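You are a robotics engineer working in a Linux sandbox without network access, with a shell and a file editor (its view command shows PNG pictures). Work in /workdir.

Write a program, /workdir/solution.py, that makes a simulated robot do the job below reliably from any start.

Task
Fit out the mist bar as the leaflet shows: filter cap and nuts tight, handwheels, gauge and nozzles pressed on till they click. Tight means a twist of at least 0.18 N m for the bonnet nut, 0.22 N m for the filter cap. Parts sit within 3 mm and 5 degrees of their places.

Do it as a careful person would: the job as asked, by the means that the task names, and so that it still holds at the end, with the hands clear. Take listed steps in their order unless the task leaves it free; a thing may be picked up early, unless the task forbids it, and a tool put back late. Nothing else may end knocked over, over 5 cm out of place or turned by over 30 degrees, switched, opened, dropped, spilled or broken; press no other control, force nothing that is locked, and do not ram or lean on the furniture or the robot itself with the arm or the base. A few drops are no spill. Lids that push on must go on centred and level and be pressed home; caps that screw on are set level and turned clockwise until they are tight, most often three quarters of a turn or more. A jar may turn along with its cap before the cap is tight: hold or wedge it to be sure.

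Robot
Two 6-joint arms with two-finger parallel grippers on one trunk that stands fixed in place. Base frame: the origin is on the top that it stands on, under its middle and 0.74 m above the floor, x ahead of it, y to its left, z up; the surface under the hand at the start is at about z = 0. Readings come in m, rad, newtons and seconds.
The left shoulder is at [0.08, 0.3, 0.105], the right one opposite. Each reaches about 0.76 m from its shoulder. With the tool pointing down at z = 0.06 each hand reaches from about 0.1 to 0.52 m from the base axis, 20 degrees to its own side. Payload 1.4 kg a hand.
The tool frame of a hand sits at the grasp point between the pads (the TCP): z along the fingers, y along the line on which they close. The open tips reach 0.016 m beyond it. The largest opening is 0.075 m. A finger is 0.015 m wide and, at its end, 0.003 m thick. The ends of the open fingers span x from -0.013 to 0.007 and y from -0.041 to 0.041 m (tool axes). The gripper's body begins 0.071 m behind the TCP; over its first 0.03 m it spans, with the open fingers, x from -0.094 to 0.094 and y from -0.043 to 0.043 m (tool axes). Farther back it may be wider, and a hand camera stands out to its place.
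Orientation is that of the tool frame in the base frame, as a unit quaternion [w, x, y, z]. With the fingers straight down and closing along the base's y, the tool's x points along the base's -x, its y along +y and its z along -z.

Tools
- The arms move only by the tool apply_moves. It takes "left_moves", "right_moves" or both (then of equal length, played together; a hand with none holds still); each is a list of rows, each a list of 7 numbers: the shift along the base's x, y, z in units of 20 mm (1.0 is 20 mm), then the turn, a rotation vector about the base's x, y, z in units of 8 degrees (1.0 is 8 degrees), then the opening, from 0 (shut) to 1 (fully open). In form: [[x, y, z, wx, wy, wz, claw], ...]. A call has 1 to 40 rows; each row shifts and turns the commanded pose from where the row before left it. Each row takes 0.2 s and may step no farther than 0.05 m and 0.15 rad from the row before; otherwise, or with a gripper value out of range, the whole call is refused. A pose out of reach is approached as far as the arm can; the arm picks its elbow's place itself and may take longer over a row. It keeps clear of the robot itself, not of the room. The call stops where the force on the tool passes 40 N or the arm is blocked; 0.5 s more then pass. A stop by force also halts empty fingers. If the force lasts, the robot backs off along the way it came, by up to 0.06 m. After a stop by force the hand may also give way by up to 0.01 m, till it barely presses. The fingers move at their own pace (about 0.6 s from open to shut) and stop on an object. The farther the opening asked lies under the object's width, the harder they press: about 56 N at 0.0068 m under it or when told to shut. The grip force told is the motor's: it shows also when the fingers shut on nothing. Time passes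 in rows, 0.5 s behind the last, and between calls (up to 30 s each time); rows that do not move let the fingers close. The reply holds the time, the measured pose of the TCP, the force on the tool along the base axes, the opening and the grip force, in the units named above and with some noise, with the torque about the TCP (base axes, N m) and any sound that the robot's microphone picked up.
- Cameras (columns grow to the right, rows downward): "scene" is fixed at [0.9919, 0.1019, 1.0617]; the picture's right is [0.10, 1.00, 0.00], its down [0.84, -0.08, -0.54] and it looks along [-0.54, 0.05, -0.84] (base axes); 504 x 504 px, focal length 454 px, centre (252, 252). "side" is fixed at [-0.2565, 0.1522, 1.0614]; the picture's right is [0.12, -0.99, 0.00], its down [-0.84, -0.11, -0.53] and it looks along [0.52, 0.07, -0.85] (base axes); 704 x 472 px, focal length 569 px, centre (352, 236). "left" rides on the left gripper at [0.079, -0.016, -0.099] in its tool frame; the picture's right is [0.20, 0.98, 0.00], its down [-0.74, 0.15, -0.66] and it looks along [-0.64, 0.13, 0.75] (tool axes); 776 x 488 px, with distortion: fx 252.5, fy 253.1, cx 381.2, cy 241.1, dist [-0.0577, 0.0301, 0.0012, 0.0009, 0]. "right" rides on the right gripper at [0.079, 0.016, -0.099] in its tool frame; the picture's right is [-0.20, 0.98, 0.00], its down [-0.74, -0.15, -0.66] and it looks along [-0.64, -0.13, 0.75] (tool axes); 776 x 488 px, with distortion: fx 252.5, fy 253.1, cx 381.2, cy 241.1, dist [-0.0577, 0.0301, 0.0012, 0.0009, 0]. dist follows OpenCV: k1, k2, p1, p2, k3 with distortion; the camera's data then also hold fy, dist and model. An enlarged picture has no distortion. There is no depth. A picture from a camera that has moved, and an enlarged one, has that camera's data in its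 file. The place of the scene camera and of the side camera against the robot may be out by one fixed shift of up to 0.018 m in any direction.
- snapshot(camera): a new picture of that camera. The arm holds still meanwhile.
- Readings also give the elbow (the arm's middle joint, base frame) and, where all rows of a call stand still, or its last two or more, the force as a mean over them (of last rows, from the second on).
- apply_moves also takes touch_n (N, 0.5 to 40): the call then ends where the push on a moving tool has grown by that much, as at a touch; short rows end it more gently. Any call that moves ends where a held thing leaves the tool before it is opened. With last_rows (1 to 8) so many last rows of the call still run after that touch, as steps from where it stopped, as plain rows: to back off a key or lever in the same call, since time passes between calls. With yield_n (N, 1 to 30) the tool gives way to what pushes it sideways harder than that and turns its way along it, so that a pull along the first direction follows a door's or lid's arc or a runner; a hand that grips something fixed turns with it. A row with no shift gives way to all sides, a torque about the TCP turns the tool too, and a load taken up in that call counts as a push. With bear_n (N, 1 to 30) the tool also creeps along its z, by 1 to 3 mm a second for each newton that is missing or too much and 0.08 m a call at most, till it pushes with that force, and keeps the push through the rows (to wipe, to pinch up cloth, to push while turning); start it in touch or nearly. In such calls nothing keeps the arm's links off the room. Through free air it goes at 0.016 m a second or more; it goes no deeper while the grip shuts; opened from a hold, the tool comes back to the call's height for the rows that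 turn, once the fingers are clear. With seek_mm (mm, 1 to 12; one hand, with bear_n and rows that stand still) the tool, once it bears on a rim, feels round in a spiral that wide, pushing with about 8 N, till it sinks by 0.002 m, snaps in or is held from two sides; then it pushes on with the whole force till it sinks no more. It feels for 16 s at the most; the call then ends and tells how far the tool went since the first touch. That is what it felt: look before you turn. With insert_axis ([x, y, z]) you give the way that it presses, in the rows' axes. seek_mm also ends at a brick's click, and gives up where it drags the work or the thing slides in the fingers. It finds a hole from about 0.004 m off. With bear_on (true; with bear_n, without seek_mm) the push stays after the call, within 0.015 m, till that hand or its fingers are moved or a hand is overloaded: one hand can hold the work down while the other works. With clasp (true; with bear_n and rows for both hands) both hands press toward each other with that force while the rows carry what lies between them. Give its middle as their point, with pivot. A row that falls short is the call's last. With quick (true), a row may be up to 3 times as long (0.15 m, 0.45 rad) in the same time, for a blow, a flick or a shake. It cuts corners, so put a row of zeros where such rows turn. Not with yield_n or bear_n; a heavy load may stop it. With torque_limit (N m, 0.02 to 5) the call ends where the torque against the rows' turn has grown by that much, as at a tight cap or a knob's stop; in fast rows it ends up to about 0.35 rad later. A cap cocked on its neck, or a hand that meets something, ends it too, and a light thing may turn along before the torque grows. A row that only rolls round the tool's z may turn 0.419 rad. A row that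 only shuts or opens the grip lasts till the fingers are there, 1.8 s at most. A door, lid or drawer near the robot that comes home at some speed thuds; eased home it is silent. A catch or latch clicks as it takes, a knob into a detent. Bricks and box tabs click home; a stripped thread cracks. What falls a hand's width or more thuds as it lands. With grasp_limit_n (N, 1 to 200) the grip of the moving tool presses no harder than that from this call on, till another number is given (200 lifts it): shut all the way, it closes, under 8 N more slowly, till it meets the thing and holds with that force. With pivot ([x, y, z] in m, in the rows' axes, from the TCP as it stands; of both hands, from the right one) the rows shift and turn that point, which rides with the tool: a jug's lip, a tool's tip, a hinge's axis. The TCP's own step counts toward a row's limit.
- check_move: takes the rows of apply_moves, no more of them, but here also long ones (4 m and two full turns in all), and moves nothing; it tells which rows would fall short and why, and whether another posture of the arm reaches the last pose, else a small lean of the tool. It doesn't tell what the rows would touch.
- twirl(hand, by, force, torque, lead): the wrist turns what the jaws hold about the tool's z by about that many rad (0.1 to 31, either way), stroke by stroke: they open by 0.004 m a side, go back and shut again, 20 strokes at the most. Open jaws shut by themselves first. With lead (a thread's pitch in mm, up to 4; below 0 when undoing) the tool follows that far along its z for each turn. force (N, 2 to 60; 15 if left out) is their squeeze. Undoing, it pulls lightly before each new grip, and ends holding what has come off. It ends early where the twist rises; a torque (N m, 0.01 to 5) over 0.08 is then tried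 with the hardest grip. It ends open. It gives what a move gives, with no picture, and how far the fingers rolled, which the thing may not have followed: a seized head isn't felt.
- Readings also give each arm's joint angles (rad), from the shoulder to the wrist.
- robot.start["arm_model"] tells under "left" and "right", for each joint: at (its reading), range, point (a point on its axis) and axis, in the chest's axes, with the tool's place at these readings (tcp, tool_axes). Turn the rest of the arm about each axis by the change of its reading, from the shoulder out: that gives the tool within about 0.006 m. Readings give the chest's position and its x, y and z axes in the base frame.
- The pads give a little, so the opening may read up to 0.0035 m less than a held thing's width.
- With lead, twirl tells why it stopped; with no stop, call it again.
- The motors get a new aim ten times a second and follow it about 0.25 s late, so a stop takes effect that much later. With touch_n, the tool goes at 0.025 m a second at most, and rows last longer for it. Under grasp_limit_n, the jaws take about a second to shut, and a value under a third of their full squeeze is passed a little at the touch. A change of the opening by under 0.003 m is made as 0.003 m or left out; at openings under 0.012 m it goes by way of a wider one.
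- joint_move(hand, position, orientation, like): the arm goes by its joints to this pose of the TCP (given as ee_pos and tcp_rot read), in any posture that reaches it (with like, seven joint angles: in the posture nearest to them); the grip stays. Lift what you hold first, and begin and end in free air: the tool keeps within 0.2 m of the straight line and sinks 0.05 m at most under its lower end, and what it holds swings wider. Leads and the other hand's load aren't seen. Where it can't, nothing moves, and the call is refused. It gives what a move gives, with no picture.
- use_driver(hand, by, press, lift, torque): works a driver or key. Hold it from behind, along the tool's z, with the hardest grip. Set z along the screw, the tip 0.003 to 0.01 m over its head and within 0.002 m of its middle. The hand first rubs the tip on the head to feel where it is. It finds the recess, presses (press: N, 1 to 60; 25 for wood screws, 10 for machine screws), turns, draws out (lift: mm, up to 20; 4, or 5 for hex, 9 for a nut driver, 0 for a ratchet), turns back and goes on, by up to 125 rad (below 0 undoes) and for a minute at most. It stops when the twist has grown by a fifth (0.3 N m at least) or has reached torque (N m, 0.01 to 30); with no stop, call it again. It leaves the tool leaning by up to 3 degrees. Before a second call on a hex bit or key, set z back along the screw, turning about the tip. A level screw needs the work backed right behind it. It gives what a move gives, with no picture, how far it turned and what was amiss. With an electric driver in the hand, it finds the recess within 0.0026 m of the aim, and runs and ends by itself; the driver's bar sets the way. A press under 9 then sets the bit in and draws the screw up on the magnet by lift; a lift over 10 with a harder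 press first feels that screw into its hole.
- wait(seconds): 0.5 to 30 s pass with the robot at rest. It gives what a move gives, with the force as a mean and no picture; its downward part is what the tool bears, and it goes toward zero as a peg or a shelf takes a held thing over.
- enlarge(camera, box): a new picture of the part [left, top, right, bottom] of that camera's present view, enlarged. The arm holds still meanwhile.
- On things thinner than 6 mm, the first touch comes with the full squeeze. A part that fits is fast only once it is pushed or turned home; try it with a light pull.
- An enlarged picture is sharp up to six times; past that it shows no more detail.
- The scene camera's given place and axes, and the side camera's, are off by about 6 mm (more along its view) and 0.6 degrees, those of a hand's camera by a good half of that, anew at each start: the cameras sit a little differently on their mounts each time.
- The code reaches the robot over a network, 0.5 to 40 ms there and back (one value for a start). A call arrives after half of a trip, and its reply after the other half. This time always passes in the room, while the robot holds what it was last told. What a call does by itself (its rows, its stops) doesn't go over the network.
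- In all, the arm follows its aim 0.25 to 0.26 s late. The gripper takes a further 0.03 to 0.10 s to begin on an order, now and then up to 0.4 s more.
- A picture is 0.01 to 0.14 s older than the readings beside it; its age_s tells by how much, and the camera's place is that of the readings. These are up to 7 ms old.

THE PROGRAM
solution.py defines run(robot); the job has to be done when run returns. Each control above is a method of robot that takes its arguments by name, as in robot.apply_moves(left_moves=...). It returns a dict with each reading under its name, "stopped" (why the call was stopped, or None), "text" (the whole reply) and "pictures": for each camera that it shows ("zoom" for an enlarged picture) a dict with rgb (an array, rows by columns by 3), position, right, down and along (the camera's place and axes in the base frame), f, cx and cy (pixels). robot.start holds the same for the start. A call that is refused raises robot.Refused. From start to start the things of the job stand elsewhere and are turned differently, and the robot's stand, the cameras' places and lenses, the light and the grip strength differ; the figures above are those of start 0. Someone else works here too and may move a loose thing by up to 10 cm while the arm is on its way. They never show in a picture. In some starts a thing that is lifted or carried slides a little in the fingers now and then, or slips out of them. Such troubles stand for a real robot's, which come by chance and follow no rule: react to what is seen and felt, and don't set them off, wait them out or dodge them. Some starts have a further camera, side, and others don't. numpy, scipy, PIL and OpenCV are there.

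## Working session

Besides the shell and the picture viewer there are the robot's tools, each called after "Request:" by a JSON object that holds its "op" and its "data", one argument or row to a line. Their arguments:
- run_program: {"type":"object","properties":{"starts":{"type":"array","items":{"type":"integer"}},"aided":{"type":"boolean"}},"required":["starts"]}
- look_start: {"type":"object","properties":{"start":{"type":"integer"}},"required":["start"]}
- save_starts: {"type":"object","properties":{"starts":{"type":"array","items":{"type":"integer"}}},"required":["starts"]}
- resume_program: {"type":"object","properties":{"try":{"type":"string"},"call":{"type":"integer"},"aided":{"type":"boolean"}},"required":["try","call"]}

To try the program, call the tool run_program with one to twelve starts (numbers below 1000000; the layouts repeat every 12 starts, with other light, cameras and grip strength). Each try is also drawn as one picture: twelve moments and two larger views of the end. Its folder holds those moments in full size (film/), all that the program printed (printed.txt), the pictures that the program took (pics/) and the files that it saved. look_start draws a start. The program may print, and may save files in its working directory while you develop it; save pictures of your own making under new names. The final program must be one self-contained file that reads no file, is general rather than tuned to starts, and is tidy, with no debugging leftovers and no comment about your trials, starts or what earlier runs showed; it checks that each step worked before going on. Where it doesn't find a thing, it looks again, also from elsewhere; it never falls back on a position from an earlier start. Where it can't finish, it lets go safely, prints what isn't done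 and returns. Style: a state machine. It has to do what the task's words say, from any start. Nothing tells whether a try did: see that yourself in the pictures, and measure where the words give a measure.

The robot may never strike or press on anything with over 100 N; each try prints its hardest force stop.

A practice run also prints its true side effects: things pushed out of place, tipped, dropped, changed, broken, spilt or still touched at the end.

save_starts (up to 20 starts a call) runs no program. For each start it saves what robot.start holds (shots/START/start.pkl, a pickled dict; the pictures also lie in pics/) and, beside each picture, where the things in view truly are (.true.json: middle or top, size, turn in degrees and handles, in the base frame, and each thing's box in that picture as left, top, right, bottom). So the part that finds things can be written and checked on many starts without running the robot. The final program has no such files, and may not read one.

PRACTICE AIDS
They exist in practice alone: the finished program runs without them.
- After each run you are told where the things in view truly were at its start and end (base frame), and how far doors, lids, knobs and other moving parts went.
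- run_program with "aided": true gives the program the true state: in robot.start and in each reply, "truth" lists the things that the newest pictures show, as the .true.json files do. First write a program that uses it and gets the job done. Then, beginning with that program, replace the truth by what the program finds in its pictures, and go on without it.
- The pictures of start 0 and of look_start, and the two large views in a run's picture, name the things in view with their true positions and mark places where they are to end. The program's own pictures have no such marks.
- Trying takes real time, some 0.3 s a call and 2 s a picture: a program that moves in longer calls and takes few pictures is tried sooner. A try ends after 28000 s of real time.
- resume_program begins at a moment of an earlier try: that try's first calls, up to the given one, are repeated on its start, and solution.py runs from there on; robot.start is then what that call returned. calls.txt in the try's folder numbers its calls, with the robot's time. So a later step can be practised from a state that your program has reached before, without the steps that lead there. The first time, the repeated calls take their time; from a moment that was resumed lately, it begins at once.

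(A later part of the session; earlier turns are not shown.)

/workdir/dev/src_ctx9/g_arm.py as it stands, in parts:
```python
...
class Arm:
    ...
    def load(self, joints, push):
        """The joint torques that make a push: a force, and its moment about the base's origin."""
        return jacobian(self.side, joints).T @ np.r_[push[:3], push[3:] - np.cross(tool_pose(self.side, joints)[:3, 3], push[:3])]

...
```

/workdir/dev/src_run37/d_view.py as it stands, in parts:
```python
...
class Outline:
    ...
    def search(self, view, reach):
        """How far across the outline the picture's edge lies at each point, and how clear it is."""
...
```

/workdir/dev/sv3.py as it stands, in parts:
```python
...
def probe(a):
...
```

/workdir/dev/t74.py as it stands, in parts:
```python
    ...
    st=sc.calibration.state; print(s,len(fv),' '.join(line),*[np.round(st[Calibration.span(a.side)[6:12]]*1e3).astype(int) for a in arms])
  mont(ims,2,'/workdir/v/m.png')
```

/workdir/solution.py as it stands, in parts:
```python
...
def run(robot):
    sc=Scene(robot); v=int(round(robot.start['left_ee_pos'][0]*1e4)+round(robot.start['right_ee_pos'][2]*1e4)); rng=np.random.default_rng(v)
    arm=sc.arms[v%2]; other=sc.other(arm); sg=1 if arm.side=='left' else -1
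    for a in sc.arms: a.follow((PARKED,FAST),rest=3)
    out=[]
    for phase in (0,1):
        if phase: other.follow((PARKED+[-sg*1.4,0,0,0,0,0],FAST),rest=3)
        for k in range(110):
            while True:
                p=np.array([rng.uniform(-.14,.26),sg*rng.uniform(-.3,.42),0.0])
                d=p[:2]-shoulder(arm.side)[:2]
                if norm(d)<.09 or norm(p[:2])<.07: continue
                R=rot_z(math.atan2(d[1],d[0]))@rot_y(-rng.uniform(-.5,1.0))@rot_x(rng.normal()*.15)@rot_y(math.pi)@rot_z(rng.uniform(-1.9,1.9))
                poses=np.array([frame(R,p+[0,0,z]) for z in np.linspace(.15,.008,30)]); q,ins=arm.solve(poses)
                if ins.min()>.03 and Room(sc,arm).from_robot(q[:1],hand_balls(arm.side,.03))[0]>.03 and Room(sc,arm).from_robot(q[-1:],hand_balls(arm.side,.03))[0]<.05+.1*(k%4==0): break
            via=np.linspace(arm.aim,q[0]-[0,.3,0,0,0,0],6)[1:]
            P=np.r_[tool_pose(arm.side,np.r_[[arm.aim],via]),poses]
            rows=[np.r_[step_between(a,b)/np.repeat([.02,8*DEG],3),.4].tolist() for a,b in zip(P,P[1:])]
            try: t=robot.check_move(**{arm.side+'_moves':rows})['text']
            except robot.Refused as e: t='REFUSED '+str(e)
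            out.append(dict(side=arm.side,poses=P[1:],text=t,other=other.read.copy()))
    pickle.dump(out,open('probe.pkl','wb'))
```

```bash
cd /workdir; cat src/a_geom.py src/g_arm.py src/i_plan.py
```

```text
import collections
import contextlib
import copy
import functools
import itertools
import math

import cv2
import numpy as np
from scipy.spatial import ConvexHull
from scipy.spatial.transform import Rotation

MM = 1e-3
DEG = math.pi / 180
UP = np.array([0.0, 0.0, 1.0])


# ---------------------------------------------------------------- geometry

def rot_x(a):
    c, s = math.cos(a), math.sin(a)
    return np.array([[1, 0, 0], [0, c, -s], [0, s, c]])


def rot_y(a):
    c, s = math.cos(a), math.sin(a)
    return np.array([[c, 0, s], [0, 1, 0], [-s, 0, c]])


def rot_z(a):
    c, s = math.cos(a), math.sin(a)
    return np.array([[c, -s, 0], [s, c, 0], [0, 0, 1]])


def rot_vec(v):
    return cv2.Rodrigues(np.asarray(v, float))[0]


def frame(rot=None, at=(0, 0, 0)):
    pose = np.eye(4)
    pose[:3, 3] = at
    if rot is not None:
        pose[:3, :3] = rot
    return pose


def inverse(pose):
    return frame(pose[:3, :3].T, -pose[:3, :3].T @ pose[:3, 3])


def carry(pose, points):
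    return np.asarray(points) @ pose[:3, :3].T + pose[:3, 3]


def shifted(pose, by):
    return frame(pose[:3, :3], pose[:3, 3] + by)


def step_between(a, b):
    """The shift and the turn (in outer axes, about a's origin) that take pose a to pose b."""
    return np.r_[b[:3, 3] - a[:3, 3], Rotation.from_matrix(b[:3, :3] @ a[:3, :3].T).as_rotvec()]


def stepped(pose, step):
    return frame(rot_vec(step[3:]) @ pose[:3, :3], pose[:3, 3] + step[:3])


def norm(v):
    return float(np.linalg.norm(v))


def unit(v):
    return np.asarray(v, float) / max(norm(v), 1e-12)


def angle_between(a, b):
    return math.acos(np.clip(unit(a) @ unit(b), -1, 1))


def turn_onto(a, b):
    """The least rotation that takes direction a to direction b."""
    axis = np.cross(a, b)
    if norm(axis) < 1e-9:
        axis = np.cross(a, [0.3, 0.5, 0.8])
    return rot_vec(unit(axis) * angle_between(a, b))


def wrap(a):
    return (a + math.pi) % (2 * math.pi) - math.pi


# ---------------------------------------------------------------- arms

VERBOSE = False  #D
OPEN = 0.075
FAST, SLOW = 0.04, 0.01
STIFFNESS = np.array([80.0, 80, 80, 10, 10, 10])
FRICTION, FRICTION_PER_LOAD = np.array([8, 5, 9, 10, 12, 11]) * MM, np.array([2, 2, 1.5, 7, 7, 7]) * MM
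FLEX = np.array([1.1, 1.0, 3.0, 5.0]) * MM
PLAY, SAG = np.array([3.5, 1, 0.4, 1, 1, 1.6]) * MM, np.array([0, -2, -2, -2, 0, 0]) * MM


class Calibration:
    """A Kalman filter for the place of the bar, and for each arm's joint offsets, camera mount and give under load."""

    def __init__(self):
        self.state = np.r_[np.zeros(3), np.zeros(12), FLEX, np.zeros(12), FLEX]
        self.loosen()

    def loosen(self):
        arm = [0.01, 0.012, 0.02, 0.03, 0.03, 0.06] + [0.004] * 3 + [0.006] * 3 + [0.0004, 0.0005, 0.003, 0.003]
        self.doubt = np.diag(np.r_[0.02, 0.02, 0.06, arm, arm] ** 2)

    @staticmethod
    def span(side):
        return np.arange(16) + (3 if side == "left" else 19)

    def bar(self, state=None):
        x, y, yaw = (self.state if state is None else state)[:3]
        return frame(rot_z(yaw), (x, y, 0))

    def slopes(self, pose_of):
        """How a pose, given as a function of the state, changes with it."""
        pose = pose_of(self.state)
        return np.array([step_between(pose, pose_of(self.state + step)) for step in np.eye(len(self.state)) * 1e-6]).T / 1e-6

    def learn(self, view, solids, seen, others, noise, guess=None):
        """Fits solids to a view; `seen` gives their pose as a function of the state. Returns the fit if it is sound."""
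        pose, slopes = seen(self.state), self.slopes(seen)
        doubt = slopes @ self.doubt @ slopes.T + noise
        reach = np.clip(2.5 * math.sqrt(np.linalg.eigvalsh(doubt[:3, :3])[-1]), 2 * MM, 0.014)
        fit = Fit(view, Body(solids, pose), others, doubt, reach, guess(pose, reach) if guess else None)
        if fit.match < 0.45 or fit.points < 30:
            return None
        softening = np.linalg.inv(np.eye(6) + fit.knowledge @ noise)
        self.doubt = np.linalg.inv(np.linalg.inv(self.doubt) + slopes.T @ softening @ fit.knowledge @ slopes)
        self.doubt = (self.doubt + self.doubt.T) / 2
        self.state = self.state + self.doubt @ slopes.T @ softening @ fit.evidence
        return fit


class Arm:
    """One arm. Poses and joint angles are the true ones as far as the calibration knows them; the aim that is
    sent to the motors leads them by each joint's sag, friction and play."""

    def __init__(self, robot, side, calibration):
        self.robot, self.side, self.calibration = robot, side, calibration
        self.lens = robot.start["pictures"][side]
        self.read, self.play = None, np.zeros(6)
        self.stickiness, self.push = np.ones(6), np.zeros(6)
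        self.take(robot.start)
        self.aim, self.opening, self.adrift, self.heard = self.read.copy(), OPEN, False, ""
        self.mount = inverse(tool_pose(side, self.read)) @ picture_pose(self.lens)
        self.held, self.failures = None, []

    def take(self, reply):
        """Keeps the readings of a reply."""
        side, sign = self.side, -SIDES[self.side]
        q = reply[side + "_joint angles"]
        rough = np.array([sign * q[0], q[1], q[3], q[4], sign * (q[5] - math.pi / 2), sign * q[6]])
        slopes = jacobian(side, rough)[:3]
        read = rough + slopes.T @ np.linalg.solve(slopes @ slopes.T + 0.12 ** 2 * np.eye(3), reply[side + "_ee_pos"] - tool_pose(side, rough)[:3, 3])
        if self.read is not None:
            self.play = np.clip(self.play - (read - self.read), -PLAY, PLAY)
        self.read, self.gap = read, reply[side + "_finger_gap"]
        self.wrench = np.r_[reply[side + "_contact_force"], reply[side + "_torque"]]
        self.reply = reply

    def bias(self, torques, state=None):
        """How far the joints are beyond their readings when they bear these torques."""
        own = (self.calibration.state if state is None else state)[self.calibration.span(self.side)]
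        return own[:6] + np.r_[0, own[12:], 0] * torques

    def true(self, reading, state=None):
        return reading + self.bias(gravity(self.side, reading), state)

    @property
    def joints(self):
        return self.read + self.play + self.bias(gravity(self.side, self.read) - torques_for(self.side, self.read, self.push))

    @property
    def pose(self):
        return tool_pose(self.side, self.joints)

    def camera_in_tool(self, state=None):
        state = self.calibration.state if state is None else state
        return stepped(self.mount, state[self.calibration.span(self.side)[6:12]])

    def camera(self, reading, state=None):
        return tool_pose(self.side, self.true(reading, state)) @ self.camera_in_tool(state)

    def rows_to(self, aims):
        rows, last = [], self.aim
        for aim in aims:
            span = step_between(*tool_pose(self.side, np.array([last, aim])))
            count = 1 + int(max(norm(span[:3]) / 0.042, norm(span[3:]) / 0.13, np.abs(aim - last).max() / 0.2))
            poses = tool_pose(self.side, np.linspace(last, aim, count + 1))
            rows += [np.r_[step_between(a, b) / np.repeat([0.02, 8 * DEG], 3), self.opening / OPEN].tolist()
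                     for a, b in zip(poses, poses[1:])]
            last = aim
        return rows

    def solve(self, poses):
        """The joint angles for tool poses, and how far inside the motors' ranges they are (below 0: out of reach)."""
        joints, beyond = solve_joints(self.side, poses)
        return joints, self.inside(joints) - beyond

    def inside(self, joints):
        reading = joints - self.bias(0)
        return np.minimum(reading - LOWEST, HIGHEST - reading).min(-1)

    def raised(self, tools, by):
        """Tool poses so much higher. Far out they also turn as the arm does about its shoulder, to stay within reach."""
        out = (tools[..., :3, 3] - shoulder(self.side)) * [1, 1, 0]
        far, swing = np.linalg.norm(out, axis=-1), np.arctan2(out[..., 1], out[..., 0])
        turn = turns(2, swing) @ turns(1, -by / far * np.interp(far, (0.58, 0.66), (0, 1))) @ turns(2, -swing)
        return frames(turn @ tools[..., :3, :3], tools[..., :3, 3] + by * UP)

    def anchor(self):
        """Tells the motors their aim outright, as after a call that was cut short it is unknown."""
        pose = tool_pose(self.side, self.aim)
        turn = np.roll(Rotation.from_matrix(pose[:3, :3]).as_quat(), 1)
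        with contextlib.suppress(self.robot.Refused):
            self.take(self.robot.joint_move(hand=self.side, position=pose[:3, 3].tolist(), orientation=turn.tolist(),
                                            like=self.reply[self.side + "_joint angles"]))
            self.adrift = False

    def send(self, aims, opening=None, **options):
        """Plays aims (joint angles as read) as rows. Tells whether all of them were played."""
        if self.adrift:
            self.anchor()
        aims = np.clip(aims, LOWEST - [0, 0, 0.07, 0, 0, 0], HIGHEST)
        self.opening = self.opening if opening is None else float(np.clip(opening, 0, OPEN))
        rows, self.aim = self.rows_to(aims), aims[-1]
        for first in range(0, len(rows), 40):
            reply = self.robot.apply_moves(**{self.side + "_moves": rows[first:first + 40]}, **options)
            self.take(reply)
            self.heard += " ".join(line for line in reply["text"].splitlines() if "heard" in line)
            if reply["stopped"] or "out of reach" in reply["text"]:
                note('cut short:', reply['stopped'], [l for l in reply['text'].splitlines() if 'reach' in l])  #D
                self.aim, self.adrift, self.push = self.read.copy(), True, np.zeros(6)
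                return False
        return True

    def reaches(self, path):
        """Asks the robot whether it would follow a path of joint angles without meeting itself."""
        if self.adrift:
            self.anchor()
        rows = self.rows_to([joints - self.bias(gravity(self.side, joints)) for joints in path])
        return "every row is in reach" in self.robot.check_move(**{self.side + "_moves": rows[:40]})["text"]

    def follow(self, *legs, rest=2, free=True, push=(0,) * 6, **options):
        """Goes along legs, each a path of joint angles and its pace in metres a row, while its push (a force, and
        its moment about the base's origin) changes to the one given. In free air it learns the joints' friction."""
        goals, push = [self.joints], np.array(push, float)
        for path, pace in legs:
            goals += list(eased(self.side, np.r_[goals[-1:], np.atleast_2d(path)], pace))
        ramp = 1 + int(norm(push[:3] - self.push[:3]) / 3)
        goals += goals[-1:] * max(ramp + 1 - len(goals), 0)
        aims, last, turned, way, slack = [], goals[0], goals[0], np.zeros(6), -self.play
        for row, goal in enumerate(goals[1:], 1):
            moved = np.abs(goal - last) > 1.5 * MM
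            turned = np.where(moved & (np.sign(goal - last) != way), last, turned)
            way, last = np.where(moved, np.sign(goal - last), way), np.where(moved, goal, last)
            slack = np.where(way == 0, slack, way * PLAY)
            load = torques_for(self.side, goal, self.push + (push - self.push) * min(row / ramp, 1))
            borne = gravity(self.side, goal) - load
            friction = self.friction(borne)
            aims.append(goal - self.bias(borne) + SAG + slack + way * friction + load / STIFFNESS)
        self.push = push
        played = self.send(aims + aims[-1:] * rest + [aims[-1] - way * friction], **options)
        short = (goals[-1] - self.joints) * (np.abs(goals[-1] - turned) > 12 * MM) * np.abs(way)
        note('   short', short * 1e3, 'way', way.astype(int), 'free' if free else '') if VERBOSE else 0  #D
        if played and free and goals[-1][2] > 1.1 and legs and legs[-1][1] < FAST:
            self.stickiness = np.clip(self.stickiness * (1 + 0.08 * way * np.clip(short, -8 * MM, 8 * MM) / friction), 0.7, 1.4)
        return played

    def exerted(self):  #D
        return np.linalg.lstsq(jacobian(self.side, self.joints).T, STIFFNESS * (self.aim - self.read - SAG), rcond=1e-3)[0]  #D
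  #D
    def dip(self, point, depth):
        """Lowers a point of the tool by the shoulder joint alone, step by step till it is there or stands on something.
        The other joints stick and keep it on its way."""
        top, first, slope = carry(self.pose, point)[2], self.joints[1], -self.slopes(point)[2, 1]
        friction, aim = self.friction(gravity(self.side, self.read))[1], self.aim.copy()
        aim[1] = self.read[1] + SAG[1] + 0.7 * friction
        for _ in range(16):
            sunk = top - carry(self.pose, point)[2]
            wrist_gave, shoulder_lags = (self.joints[1] - first) * slope - sunk, ((aim - self.read - SAG)[1] - 1.25 * friction) * slope
            if depth - sunk < 0.6 * MM or wrist_gave > 1.3 * MM or shoulder_lags > 3 * MM:
                break
            aim[1] += np.clip(0.85 * (depth - sunk), 1.2 * MM, 3 * MM) / slope
            if not self.send([aim] * 2):
                return
        note('   dip', depth * 1e3, 'left', (depth - sunk) * 1e3, 'gave', wrist_gave * 1e3, 'calls', _, 'lead', (aim - self.read - SAG)[1] / friction)  #D
        aim[1] = self.read[1] + SAG[1]
        self.send([aim])

    def friction(self, torques):
        """By how much the aim has to lead each joint to move it while it bears these torques."""
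        return (FRICTION + FRICTION_PER_LOAD * np.abs(torques)) * self.stickiness

    def slopes(self, point):
        """How a point of the tool moves with each joint."""
        slopes = jacobian(self.side, self.joints)
        return slopes[:3] + np.cross(slopes[3:].T, self.pose[:3, :3] @ point).T

    def line_to(self, pose, start=None):
        """The joint angles along a straight line to a pose of the tool."""
        start = self.pose if start is None else start
        span = step_between(start, pose)
        count = 1 + int(max(norm(span[:3]) / 0.004, norm(span[3:]) / 0.04))
        return solve_joints(self.side, np.array([stepped(start, span * (i + 1) / count) for i in range(count)]))[0]

    def go(self, pose, pace=0.015, **options):
        return self.follow((self.line_to(pose), pace), **options)

    def unswung(self, pose, point):
        """A pose, leaned a little about a point of the tool where that spares a move of the base joint, which has much play."""
        swing, wrist, pivot = self.joints[0], carry(pose, -TCP), carry(pose, point)
        sideways = np.array([-math.sin(swing), math.cos(swing), 0])
        axis = np.cross(wrist - pivot, sideways)
        lean = -axis * ((wrist - shoulder(self.side)) @ sideways) / (axis @ axis)
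        return frame(rot_vec(lean), pivot) @ shifted(pose, -pivot) if norm(lean) < 1.3 * DEG else pose

    def nudge(self, point, goal, within):
        """Turns the wrist, which moves more finely than the arm, till a dip would take a point of the tool to a goal."""
        misses = [np.inf] * 2
        for _ in range(6):
            slopes, miss = self.slopes(point), goal - carry(self.pose, point)
            turn = np.linalg.solve(slopes[:, [1, 3, 4]].T @ slopes[:, [1, 3, 4]] + 0.01 ** 2 * np.eye(3), slopes[:, [1, 3, 4]].T @ miss)[1:]
            misses.append(norm((miss - slopes[:, 1] * miss[2] / slopes[2, 1])[:2]))
            if misses[-1] < within or misses[-1] > 0.9 * misses[-3] > 2 * within:
                break
            if not self.follow((self.joints + np.r_[0, 0, 0, np.clip(turn, -0.03, 0.03), 0], FAST)):
                break
        return misses[-1] < within

    def grip(self, opening, **options):
        """Works the fingers while the arm stands still."""
        self.send([self.aim] * 3, opening, **options)

    def look(self, points=None, margin=0.01, closest=6):
        """A picture from the hand, enlarged on some points (`closest` times at most) if any are given."""
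        height, width = self.lens["rgb"].shape[:2]
        reading = self.read + self.play
        pose = self.camera(reading)
        low, high = np.zeros(2), np.array([width, height], float)
        if points is not None:
            local = carry(inverse(pose), np.atleast_2d(points))
            depth = np.maximum(local[:, 2:], 0.03)
            slope = np.clip(local[:, :2] / depth, -1.5, 1.5)
            square = (slope ** 2).sum(1, keepdims=True)
            k1, k2 = self.lens["dist"][:2]
            pixels = slope * (1 + k1 * square + k2 * square ** 2) * self.lens["f"] + [self.lens["cx"], self.lens["cy"]]
            rim = margin / depth * self.lens["f"]
            first, last = (pixels - rim).min(0), (pixels + rim).max(0)
            half = high / 2 * np.clip(((last - first) / high).max(), 1 / closest, 1)
            middle = np.clip((first + last) / 2, half, high - half)
            low, high = np.maximum(middle - half, 0), np.minimum(middle + half, high)
        reply = self.robot.enlarge(camera=self.side, box=[*map(float, low), *map(float, high)])
        view = View(reply["pictures"]["zoom"], pose)
        view.arm, view.reading, view.gap, view.zoom = self, reading, self.gap, width / (high - low)[0]
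        return view


def pushing(point, force):
    """A downward push at a point."""
    return -force * np.r_[UP, np.cross(point, UP)]


def eased(side, path, pace):
    """The rows that lead along a path of joint angles, beginning and ending gently."""
    travel = np.linalg.norm(np.diff(tool_pose(side, path)[:, :3, 3], axis=0), axis=1)
    along = np.r_[0, np.cumsum(np.maximum(travel, 0.3 * np.linalg.norm(np.diff(path, axis=0), axis=1)) + 1e-9)]
    count = math.ceil(along[-1] / pace) + 2 * (along[-1] > pace)
    steps = np.minimum(np.minimum(np.arange(count) + 1, count - np.arange(count)), 3)
    return np.array([np.interp(np.cumsum(steps) / steps.sum() * along[-1], along, angles) for angles in path.T]).T


def picture_pose(picture):
    axes = np.c_[picture["right"], picture["down"], picture["along"]]
    return frame(Rotation.from_matrix(axes).as_matrix(), picture["position"])


# ---------------------------------------------------------------- routes

PARKED = np.array([0, -0.72, 1.85, 1.44, 0, 0])


class Room:
    """What one arm has to keep clear of."""

    def __init__(self, scene, arm, leave_out=()):
        self.scene, self.arm, self.side = scene, arm, arm.side
        other = scene.other(arm)
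        links = link_poses(other.side, other.joints)
        robot = [Body(STAND, np.eye(4)), Body(ARM_FOOT, frame(None, shoulder(other.side) * [1, 1, 0])),
                 Body(PALM + WRIST + fingers(OPEN), links[-1])] + [Body(solids, links[i]) for i, solids in LIMBS]
        self.robot = [obstacle for body in robot for obstacle in obstacles_of(body, 3 * MM)]
        self.foot = obstacles_of(Body(ARM_FOOT, frame(None, shoulder(arm.side) * [1, 1, 0])), 3 * MM)
        bar = scene.bar
        self.things = obstacles_of(Body(BAR, bar)) + obstacles_of(Body(HOSE + WALL, bar), 3 * MM)
        for thing in scene.fitted:
            self.things += [] if thing in leave_out else obstacles_of(Body(thing.solids, bar @ thing.pose))
        for thing in scene.loose:
            self.things += [] if thing in leave_out else obstacles_of(thing, 0.6 * thing.blur + 2 * MM * (thing.kind is LEAFLET))
        if not scene.all_of(LEAFLET):
            self.things += obstacles_of(Body(LEAFLET.solids, bar @ at_mm(40, 150)), 0.04) + obstacles_of(Body(LEAFLET.solids, bar @ at_mm(40, 220)), 0.06)

    def from_robot(self, joints, tool_balls):
        """The clearance between the hand and the rest of the robot."""
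        links = link_poses(self.side, joints)
        hand = placed(links[-1], tool_balls)
        local = (hand[..., :3] - links[1][..., None, :3, 3]) @ links[1][..., :3, :3]
        local[..., 2] -= np.clip(local[..., 2], 0, 0.26)
        own = (np.linalg.norm(local, axis=-1) - hand[..., 3] - 0.05).min(-1)
        return np.minimum(own, np.minimum(clearance(hand, self.foot, 0.05), clearance(arm_balls(self.side, joints, tool_balls), self.robot, 0.05)))

    def clear(self, joints, tool_balls):
        """The clearance of each set of joint angles from things, and its height over the table."""
        balls = arm_balls(self.side, joints, tool_balls)
        return (np.minimum(clearance(balls, self.things), self.from_robot(joints, tool_balls)),
                height_over_table(balls[..., :len(tool_balls), :]) - self.scene.floor)

    def tool_balls(self):
        arm = self.arm
        balls = hand_balls(self.side, max(arm.gap, arm.opening))
        return np.r_[balls, placed(arm.held.in_tool, part_balls(arm.held.kind))] if arm.held else balls

    def route(self, start, goal):
        """Joint angles to pass on a free way between two sets of them, or None."""
        balls, chance = self.tool_balls(), np.random.default_rng(0)
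        ends = np.array([start, goal])
        spare, places = np.minimum(*self.clear(ends, balls)), tool_pose(self.side, ends)[:, :3, 3]

        def free(a, b):
            joints = np.linspace(a, b, 2 + int(np.abs(b - a) @ [40, 40, 35, 20, 15, 10]))
            away = np.linalg.norm(tool_pose(self.side, joints)[:, None, :3, 3] - places, axis=-1)
            needed = np.minimum((spare - 1.5 * MM + 0.15 * away).min(1), 0.022)
            return (np.minimum(*self.clear(joints, balls)) > needed).all()

        if free(start, goal):
            return [goal]
        exits = [[], []]
        for attempt in range(70):
            for end, found, others in zip(ends, exits, exits[::-1]):
                via = end - [0, 0.12 * (attempt + 1), 0, 0, 0, 0] if attempt < 4 else (
                    end + (PARKED * [0, 1, 1, 1, 1, 1] + end * [1, 0, 0, 0, 0, 0] - end) * chance.uniform(0, 0.9)
                    + chance.normal(size=6) * [0.2, 0.15, 0.3, 0.2, 0.2, 0.3] - [0, 0.1, 0.15, 0, 0, 0])
                via = np.clip(via, LOWEST + 0.08, HIGHEST - 0.08)
                if free(end, via):
                    found.append(via)
                    for across in [ends[int(found is exits[0])]] + others[-3:]:
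                        if free(via, across):
                            path = [via, across] if found is exits[0] else [across, via]
                            return [q for q in path if q is not start and norm(q - start) > 1e-9 and norm(q - goal) > 1e-9] + [goal]
        return None

    def permits(self, path):
        """Tells whether the arm may follow a path of joint angles. Near its own body the robot is asked."""
        return self.from_robot(path, self.tool_balls()).min() > 0.04 or self.arm.reaches(path)

    def travel(self, goal, **options):
        """Takes the arm to joint angles by a free way. Tells whether it got there."""
        vias = self.route(self.arm.joints, goal)
        if vias is None or not self.permits(np.concatenate([np.linspace(a, b, 9)[1:] for a, b in zip([self.arm.joints] + vias, vias)])):
            return False
        return self.arm.follow(*((via, FAST) for via in vias), **options)

    def outlooks(self, chance, count=400):
        """Postures, high and clear of everything, from which the hand may look at the table."""
        joints = chance.uniform([-1.7, -0.6, 0.6, 0.6, -0.7, -1.9], [1.7, 1.0, 2.3, 1.45, 0.7, 1.9], (count, 6))
        joints = joints[tool_pose(self.side, joints)[:, 2, 2] < -0.45]
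        beside, height = self.clear(joints, self.tool_balls())
        return joints[(beside > 0.028) & (height > 0.025) & (height + self.scene.floor > 0.1)]

    def camera_view(self, joints):
        return View(self.arm.lens, tool_pose(self.side, joints) @ self.arm.camera_in_tool())
```

```bash
cd /workdir; cat src/c_models.py; cat dev/t76.py; cat dev/lib.py
```

```text
# ---------------------------------------------------------------- the things of the job (sizes in mm)

class Kind:
    """A kind of loose thing: its shape, how many there are, the hue by which it is spotted and half the width of
    that spot, and the poses in which it rests on a level top."""

    def __init__(self, name, solids, count, hue, spot, rests, spacing):
        self.name, self.solids, self.count, self.rests = name, solids, count, rests
        self.hue, self.spot = HUES.index(hue), spot * MM
        self.skin = Skin(solids, spacing * MM)
        self.middle = (self.skin.points.min(0) + self.skin.points.max(0)) / 2
        self.reach = float(np.linalg.norm(self.skin.points - self.middle, axis=1).max())


class PartKind(Kind):
    """A turned part. `holds` are the round stretches (radius, from, to) by which it is gripped. Each of its `rests`, the
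    usual one first, is the tilt of its axis and the height of its foot."""

    def __init__(self, name, outline, count, hue, spot, holds, rests):
        shape = Lathe(outline)
        self.radius, self.height = shape.rz.max(0)
        self.holds = np.array(holds) * MM
        rests = [frame(rot_y(tilt * DEG), (0, 0, height * MM)) for tilt, height in rests]
        super().__init__(name, [shape], count, hue, spot, rests, 1.6 + self.radius / MM / 6)


def nozzle(colour):
    outline = [(0, 0, "black"), (3.9, 0), (4.9, 1), (4.9, 14.6), (7.9, 14.6), (7.9, 18.5), (5.8, 21.2), (5.8, 59.6, colour), (10, 59.6),
               (10, 72.8), (5, 79), (2.1, 79, "brass"), (2.1, 80.4), (0, 80.4)]
    return PartKind(colour + " nozzle", outline, 2, colour, 8, [(5.8, 22, 59), (10, 59.6, 72.8)], [(87.4, 7.3), (0, 0)])


SCREEN = PartKind("filter screen", [
    (0, 0, "yellow"), (15, 0), (15.4, 0.5), (15.4, 6.8), (14.6, 6.8, "mesh"), (14.6, 55.3, "yellow"), (15.4, 55.3), (15.4, 61.5),
    (15, 62), (11.3, 62, "brass bore"), (11.3, 55, "bore"), (11.3, 20), (0, 20)], 1, "yellow", 4, [(15.3, 0, 62)], [(0, 0), (90, 15.4)])
RING = PartKind("sealing ring", [
    (23.3, 0, "green side"), (27, 0), (27.5, 0.5), (27.5, 5.5, "green"), (27, 6), (23.3, 6, "green side"), (23.3, 0)],
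    1, "green", 2.6, [], [(0, 0)])
CAP = PartKind("filter cap", [(22, 0, "black"), (27.2, 0), (27.2, 31), (26, 35.4, "black top"), (20.3, 38.4), (0, 38.4)],
               1, "dark", 22, [(27.2, 0, 31)], [(0, 0), (180, 38.4), (90, 27.2)])
CARTRIDGE = PartKind("cartridge", [
    (0, 0, "steel"), (7, 0), (8, 1), (8, 6.3, "rubber"), (8, 8.2, "steel"), (8, 18.2, "rubber"), (8, 20.1, "steel"), (8, 25.6, "brass"),
    (11.3, 25.6), (11.3, 28.7), (5.9, 28.7), (5.9, 56.7), (4.6, 58), (0, 58)], 4, "yellow", 7, [(5.9, 29, 57), (8, 1, 25)], [(0, 0), (82.6, 7.9)])
NUT = PartKind("bonnet nut", [(13, 0, "black"), (18.1, 0), (18.1, 15, "black top"), (17.1, 16), (6.6, 16, "black"), (6.6, 12), (13, 12), (13, 0)],
               4, "dark", 10, [(18.1, 0, 15)], [(0, 0), (180, 16), (90, 18.1)])
WHEEL = PartKind("handwheel", [(6, 0, "red side"), (19, 0), (19, 12.7, "red"), (17.1, 15), (8, 15, "white"), (0, 15)],
                 4, "red", 7, [(19, 0, 12.7)], [(0, 0), (180, 15), (90, 19)])
GAUGE = PartKind("gauge", [
    (0, 0, "brass"), (3.8, 0), (4.8, 1), (4.8, 15.5), (7.9, 15.5), (7.9, 29.5, "chrome"), (20.8, 29.5), (20.8, 45.4, "grey"),
    (18.4, 46.8, "white"), (0, 46.8)], 1, "white", 9, [(20.8, 29.5, 45.4)], [(0, 0), (180, 46.8), (61, 4), (90, 20.8)])
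BLUE, ORANGE = nozzle("blue"), nozzle("orange")

FILTER_AT, GAUGE_AT = (-135, 0), (-67, 0)
VALVES_AT = [(70 * i, 0) for i in range(4)]
NOZZLES_AT = [((70 * i, 66), kind) for i, kind in enumerate((BLUE, ORANGE, ORANGE, BLUE))]


class Seat:
    """Where a part goes: its place on the bar, the heights of its foot at which it clears what stands there, enters
    and is home, and whether it is laid in, pressed or screwed."""

    def __init__(self, kind, at, over, entry, home, fixing):
        self.kind, self.pose, self.fixing = kind, at_mm(*at, home), fixing
        self.over, self.entry, self.home = over * MM, entry * MM, home * MM


STEPS = [[Seat(SCREEN, FILTER_AT, 85.7, 85.7, 40.2, "lay")], [Seat(RING, FILTER_AT, 102.5, 85.7, 66.2, "lay")],
         [Seat(CAP, FILTER_AT, 102.5, 85.7, 72, "screw")], [Seat(CARTRIDGE, at, 65.7, 65.7, 40.5, "lay") for at in VALVES_AT],
         [Seat(NUT, at, 98.7, 86.7, 57, "screw") for at in VALVES_AT], [Seat(WHEEL, at, 98.7, 98.7, 88.8, "press") for at in VALVES_AT],
         [Seat(GAUGE, GAUGE_AT, 55.7, 55.7, 40.5, "press")], [Seat(kind, at, 49.7, 49.7, 35.3, "press") for at, kind in NOZZLES_AT]]


def post(at, body, shoulder_z, neck, top, bore, depth, paint="grey"):
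    inner = "bore" if paint == "grey" else paint + " bore"
    return Lathe([(0, 11.3, "grey"), (body, 11.3), (body, shoulder_z - 0.6), (body - 0.6, shoulder_z), (neck, shoulder_z + 0.01, paint),
                  (neck, top - 0.6), (neck - 0.6, top), (bore + 1.3, top), (bore, top - 1.3, inner), (bore, top - depth),
                  (0, top - depth)], at_mm(*at))


BAR = [block((-179.5, 249.5), (-40, 94), (0, 11.3), "plate"), rod(11.3, (-135, 0, 23.8), (235, 0, 23.8), "grey"),
       post(FILTER_AT, 27.7, 66.2, 21.5, 85.7, 16.3, 45.5), post(GAUGE_AT, 12.7, 40.7, 11, 55.7, 5.3, 15.5, "brass"),
       *(post(at, 16.7, 52.2, 12.4, 65.7, 8.4, 25) for at in VALVES_AT),
       *(post(at, 11.7, 33.7, 11, 49.7, 5.3, 14.5, kind.name.split()[0]) for at, kind in NOZZLES_AT),
       *(rod(7.3, (x, 10, 22), (x, 66, 22), "grey") for x, _ in VALVES_AT)]
HOSE = [rod(9, a, b, "hose") for a, b in itertools.pairwise(
    [(-135, 20, 23.5), (-137, 65, 22), (-152, 100, 16), (-196, 155, 9), (-215, 220, 9), (-222, 340, 9)])]
WALL = [block((-900, 1000), (480, 560), (0, 900), "unknown"), block((-900, -765), (-900, 560), (0, 900), "unknown")]
BAR_SKIN = Skin(BAR, 14 * MM)
SHEET = Hull(list(itertools.product((-208, 208), (0, 4), (0, 298))), "paper", frame(rot_x(-30.2 * DEG), (0, 0, 7 * MM)))
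EASEL = [block((-205, 205), (10, 200), (-10, 100), "unknown")]
LEAFLET = Kind("leaflet", [SHEET], 1, "white", 25, [np.eye(4)], 18)
BIG_RACK = Kind("big rack", [block((-94, 94), (-55, 55), (0, 24), "wood")], 1, "wood", 22, [np.eye(4)], 9)
PEG = Lathe([(0, 20, "wood side"), (25, 20), (25, 28), (18.8, 28), (18.8, 33, "wood"), (17.8, 34), (0, 34)], at_mm(30, 0))
SMALL_RACK = Kind("ring rack", [block((-70, 70), (-31, 31), (0, 20), "wood"), PEG], 1, "wood", 18, [np.eye(4)], 7)
RACKS, PEG_STEP = (BIG_RACK, SMALL_RACK), 28 * MM
FIXTURES = (LEAFLET, *RACKS)
PARTS = (WHEEL, BLUE, ORANGE, SCREEN, CARTRIDGE, GAUGE, RING, CAP, NUT)

STAND = [rod(54, (0, 0, 0), (0, 0, 60), "unknown"), rod(40, (0, 0, 60), (0, 0, 110), "unknown"), rod(22, (0, 0, 110), (0, 0, 1000), "unknown")]
ARM_FOOT = [block((-37, 37), (-101, 101), (0, 20), "unknown"), rod(40, (0, 0, 20), (0, 0, 105), "unknown")]
LIMBS = ((1, [rod(46, (0, 0, -35), (0, 0, 300), "unknown")]), (2, [rod(42, (-55, 0, -20), (-60, 0, 280), "unknown")]))
WRIST = [rod(60, (-35, 0, -260), (-35, 0, -70), "unknown"), rod(18, (0, 0, -115), (100, 0, -108), "unknown")]

FINGER_CUTS = ((14.2, 5.6, -6.5, -0.1, 2.9), (-12.6, 5.7, -29.6, 0.7, 7.7), (-56, 6.1, -66.9, 3.5, 25.6))
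FINGERS = [(side, [(x, side * y, z) for z, front, back, inner, outer in FINGER_CUTS[k:k + 2] for x in (front, back) for y in (inner, outer)])
           for side in (1, -1) for k in (0, 1)]
PALM = [block((-97, 10), (-70, 70), (-95, -55), "unknown"), block((-97, 0), (-50, 50), (-150, -95), "unknown")]


def fingers(gap):
    return [Hull(corners, "finger", frame(None, (0, side * gap / 2, 0))) for side, corners in FINGERS]
from t23 import *
import re
data=[]
for s in range(12,24):
    L=pickle.load(open(f'/workdir/runs/037_start{s}/log.pkl','rb'))['log']; last={}
    for e in L:
        r=e['r']
        if e['name']=='check_move':
            side=[k for k in e['args']][0].split('_')[0]; rows=np.array(e['args'][side+'_moves'])
            P=frame(Rotation.from_quat(np.roll(last[side+'_tcp_rot'],-1)).as_matrix(),last[side+'_ee_pos']); poses=[]
            for row in rows: P=stepped(P,row[:6]*np.repeat([.02,8*DEG],3)); poses.append(P)
            m=re.search(r'fall short: row ([\d, ]+)',r['text']); bad=[int(x) for x in m.group(1).replace(',',' ').split()] if m else []
            why=re.search(r'\(row \d+: ([^;]*)',r['text']).group(1) if m else ''
            o='left' if side=='right' else 'right'; Po=frame(Rotation.from_quat(np.roll(last[o+'_tcp_rot'],-1)).as_matrix(),last[o+'_ee_pos'])
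            data.append(dict(s=s,n=e['n'],side=side,poses=np.array(poses),bad=bad,why=why,gap=rows[0,6]*OPEN,other=Po,text=r['text']))
        if 'left_ee_pos' in r: last=r
pickle.dump(data,open('chk.pkl','wb'))
for d in data:
    if d['bad']:
        P=d['poses'][d['bad'][0]-1]; q=solve_joints(d['side'],P)[0]; side=d['side']; hb=hand_balls(side,d['gap']); links=link_poses(side,q); H=placed(links[-1],hb); A=arm_balls(side,q,hb[:1])[1:]
        o='left' if side=='right' else 'right'
        def near(B,body):
            D=np.array([ob.distance(B[:,:3])-B[:,3] for ob in obstacles_of(body)]); i,j=np.unravel_index(D.argmin(),D.shape); return int(D.min()*1e3),int(i),j
        st=near(H,Body(STAND,np.eye(4))); ft=near(H,Body(ARM_FOOT,frame(None,shoulder(side)*[1,1,0]))); fo=near(H,Body(ARM_FOOT,frame(None,shoulder(o)*[1,1,0]))); sa=near(A,Body(STAND,np.eye(4)))
        print(d['s'],d['n'],side[0],d['why'][-12:],d['bad'][0],len(d['poses']),'tcp',np.round(P[:3,3]*1e3).astype(int),'stand',st[:2],np.round(hb[st[2],:3]*1e3).astype(int),'own',ft[:2],np.round(hb[ft[2],:3]*1e3).astype(int),'oth',fo[0],'arm',sa[0],'q',np.round(q[1:4],1))
import glob,sys,pickle,os
os.environ['OMP_NUM_THREADS']=os.environ['OPENBLAS_NUM_THREADS']='1'
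sys.path[:0]=['/workdir/dev','/workdir']
class DBG: log=None; spy=None; shots=[]; n=0
def note(*a):
    if DBG.log:
        f=lambda x: np.array2string(np.round(x,1),separator=' ',max_line_width=200).replace('  ',' ').replace('  ',' ').replace('[ ','[') if isinstance(x,np.ndarray) else f'{x:.3g}' if isinstance(x,float) else str(x)
        DBG.log.write(f'{DBG.spy.n} t{DBG.spy.t:.0f} '+' '.join(map(f,a))+'\n'); DBG.log.flush()
def shot(view,tag,bodies=(),others=()):
    if DBG.log:
        im=view.picture['rgb'][:,:,::-1].copy()
        for b in bodies:
            for p in Outline(view,b,list(others),7.0).pixels: cv2.circle(im,tuple(int(v) for v in p*8),9,(255,0,255),-1,cv2.LINE_AA,3)
        cv2.putText(im,f'{DBG.spy.n} {tag}',(5,22),0,.8,(0,0,255),2); cv2.imwrite(f's{DBG.spy.n:04d}_{tag}.jpg',im)
for _f in sorted(glob.glob('/workdir/src/*.py')): exec(compile(open(_f).read(),_f,'exec'))
cv2.setNumThreads(1)
np.set_printoptions(precision=4,suppress=True,linewidth=170)
def truth_of(job):
    """true place of the listed thing of the moved kind that is nearest to the seat: in the bar frame against the seat's xy"""
    T=DBG.spy and getattr(DBG.spy,'truth',None); m=job.move
    if not T or not m.seat: return ''
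    if isinstance(T,dict): T=T.get('things',[])
    key=m.thing.kind.name.split()[-1]; c=[t for t in T if key in t['name'] and 'centre' in t]
    if not c: return ''
    at=(job.scene.bar@m.seat.pose)[:3,3]; g=lambda t: np.array(t['centre'])
    t=min(c,key=lambda t:norm(g(t)[:2]-at[:2]))
    if norm(g(t)[:2]-at[:2])>.03: return ''
    return 'TRUE %s z%s yaw %s tilt %s'%(np.round(((g(t)-at)@job.scene.bar[:3,:3])[:2]*1e3),np.round(np.array(t.get('foot_top_z',[0]))*1e3),t.get('yaw'),t.get('tilt'))
```

```bash
cd /workdir/dev; cat > t77.py <<'EOF'
from lib import *
import re,collections
data=[]
for s in range(6):
    L=pickle.load(open(f'/workdir/runs/038_start{s}/probe.pkl','rb'))
    for k,d in enumerate(L):
        t=d['text']; m=re.search(r'fall short: row ([\d, ]+)',t); bad=[int(x) for x in m.group(1).replace(',',' ').split()] if m else []
        why=re.search(r'\(row \d+: ([^;]*)',t).group(1) if m else ''
        d.update(s=s,k=k,bad=bad,why=why); data.append(d)
print(len(data),collections.Counter((d['why'][:60],d['k']>=110) for d in data))
for d in data[:6]: print(d['text'],d['bad'])
print(collections.Counter(d['bad'][0] if d['bad'] else 0 for d in data))
pickle.dump(data,open('probe.pkl','wb'))
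EOF
python t77.py
```

```text
1320 Counter({('', False): 445, ('', True): 440, ("the arm would meet the robot's body", False): 215, ("the arm would meet the robot's body", True): 201, ('the arm would meet the other arm', True): 18, ('joint 4 at its end (1 is at the shoulder)', True): 1})
left hand would fall short: row 5, 6, 7, 8, 9, 10, 11, 12, 13, 14, 15, 16, 17, 18, 19, 20, 21, 22, 23, 24, 25, 26, 27, 28, 29, 30, 31, 32, 33, 34, 35 (row 5: the arm would meet the robot's body; short by 0.058 m and 0.314 rad; another posture of the arm reaches the last pose) [5, 6, 7, 8, 9, 10, 11, 12, 13, 14, 15, 16, 17, 18, 19, 20, 21, 22, 23, 24, 25, 26, 27, 28, 29, 30, 31, 32, 33, 34, 35]
every row is in reach []
every row is in reach []
left hand would fall short: row 34, 35 (row 34: the arm would meet the robot's body; short by 0.008 m and 0.0 rad; no clear posture reaches the last pose from here; it does with the tool turned by [0.209, 0.14, -0.087] rad about the base axes) [34, 35]
every row is in reach []
every row is in reach []
Counter({0: 885, 5: 59, 27: 29, 29: 27, 28: 24, 26: 21, 35: 21, 34: 19, 32: 18, 25: 18, 30: 16, 31: 15, 15: 15, 6: 14, 14: 13, 21: 13, 33: 12, 20: 12, 22: 12, 16: 12, 17: 11, 23: 10, 18: 9, 13: 8, 24: 7, 19: 6, 12: 5, 4: 5, 7: 3, 11: 1})
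```

```bash
cd /workdir/dev; cat > t78.py <<'EOF'
from lib import *
data=pickle.load(open('probe.pkl','rb'))
M=np.diag([1,-1,1,1.])
im=np.full((900,1500,3),255,np.uint8)
def px(p): return (int(750-p[1]*1600),int(560-p[0]*1600))
for o in [(0,0,.054),(.06,.3,.04),(.06,-.3,.04)]: cv2.circle(im,px(o),int(o[2]*1600),(0,0,0),1)
for sg in (1,-1): cv2.rectangle(im,px((.06-.037,sg*.3-.101)),px((.06+.037,sg*.3+.101)),(0,0,0),1)
for d in data:
    if 'other arm' in d['why']: continue
    P=d['poses']; 
    if d['side']=='right': P=M@P@M
    b=d['bad'][0] if d['bad'] else 0
    p=P[-1][:3,3]
    if b==0: cv2.circle(im,px(p),3,(0,180,0),-1)
    elif b<=5: cv2.circle(im,px(p),3,(255,0,0),-1)
    else:
        cv2.circle(im,px(p),3,(0,0,255),-1); cv2.putText(im,str(int(P[b-1][2,3]*1e3)),px(p),0,.35,(0,0,200),1)
cv2.imwrite('/workdir/v/m.png',im)
EOF
python t78.py
```

```text
(no output)
```

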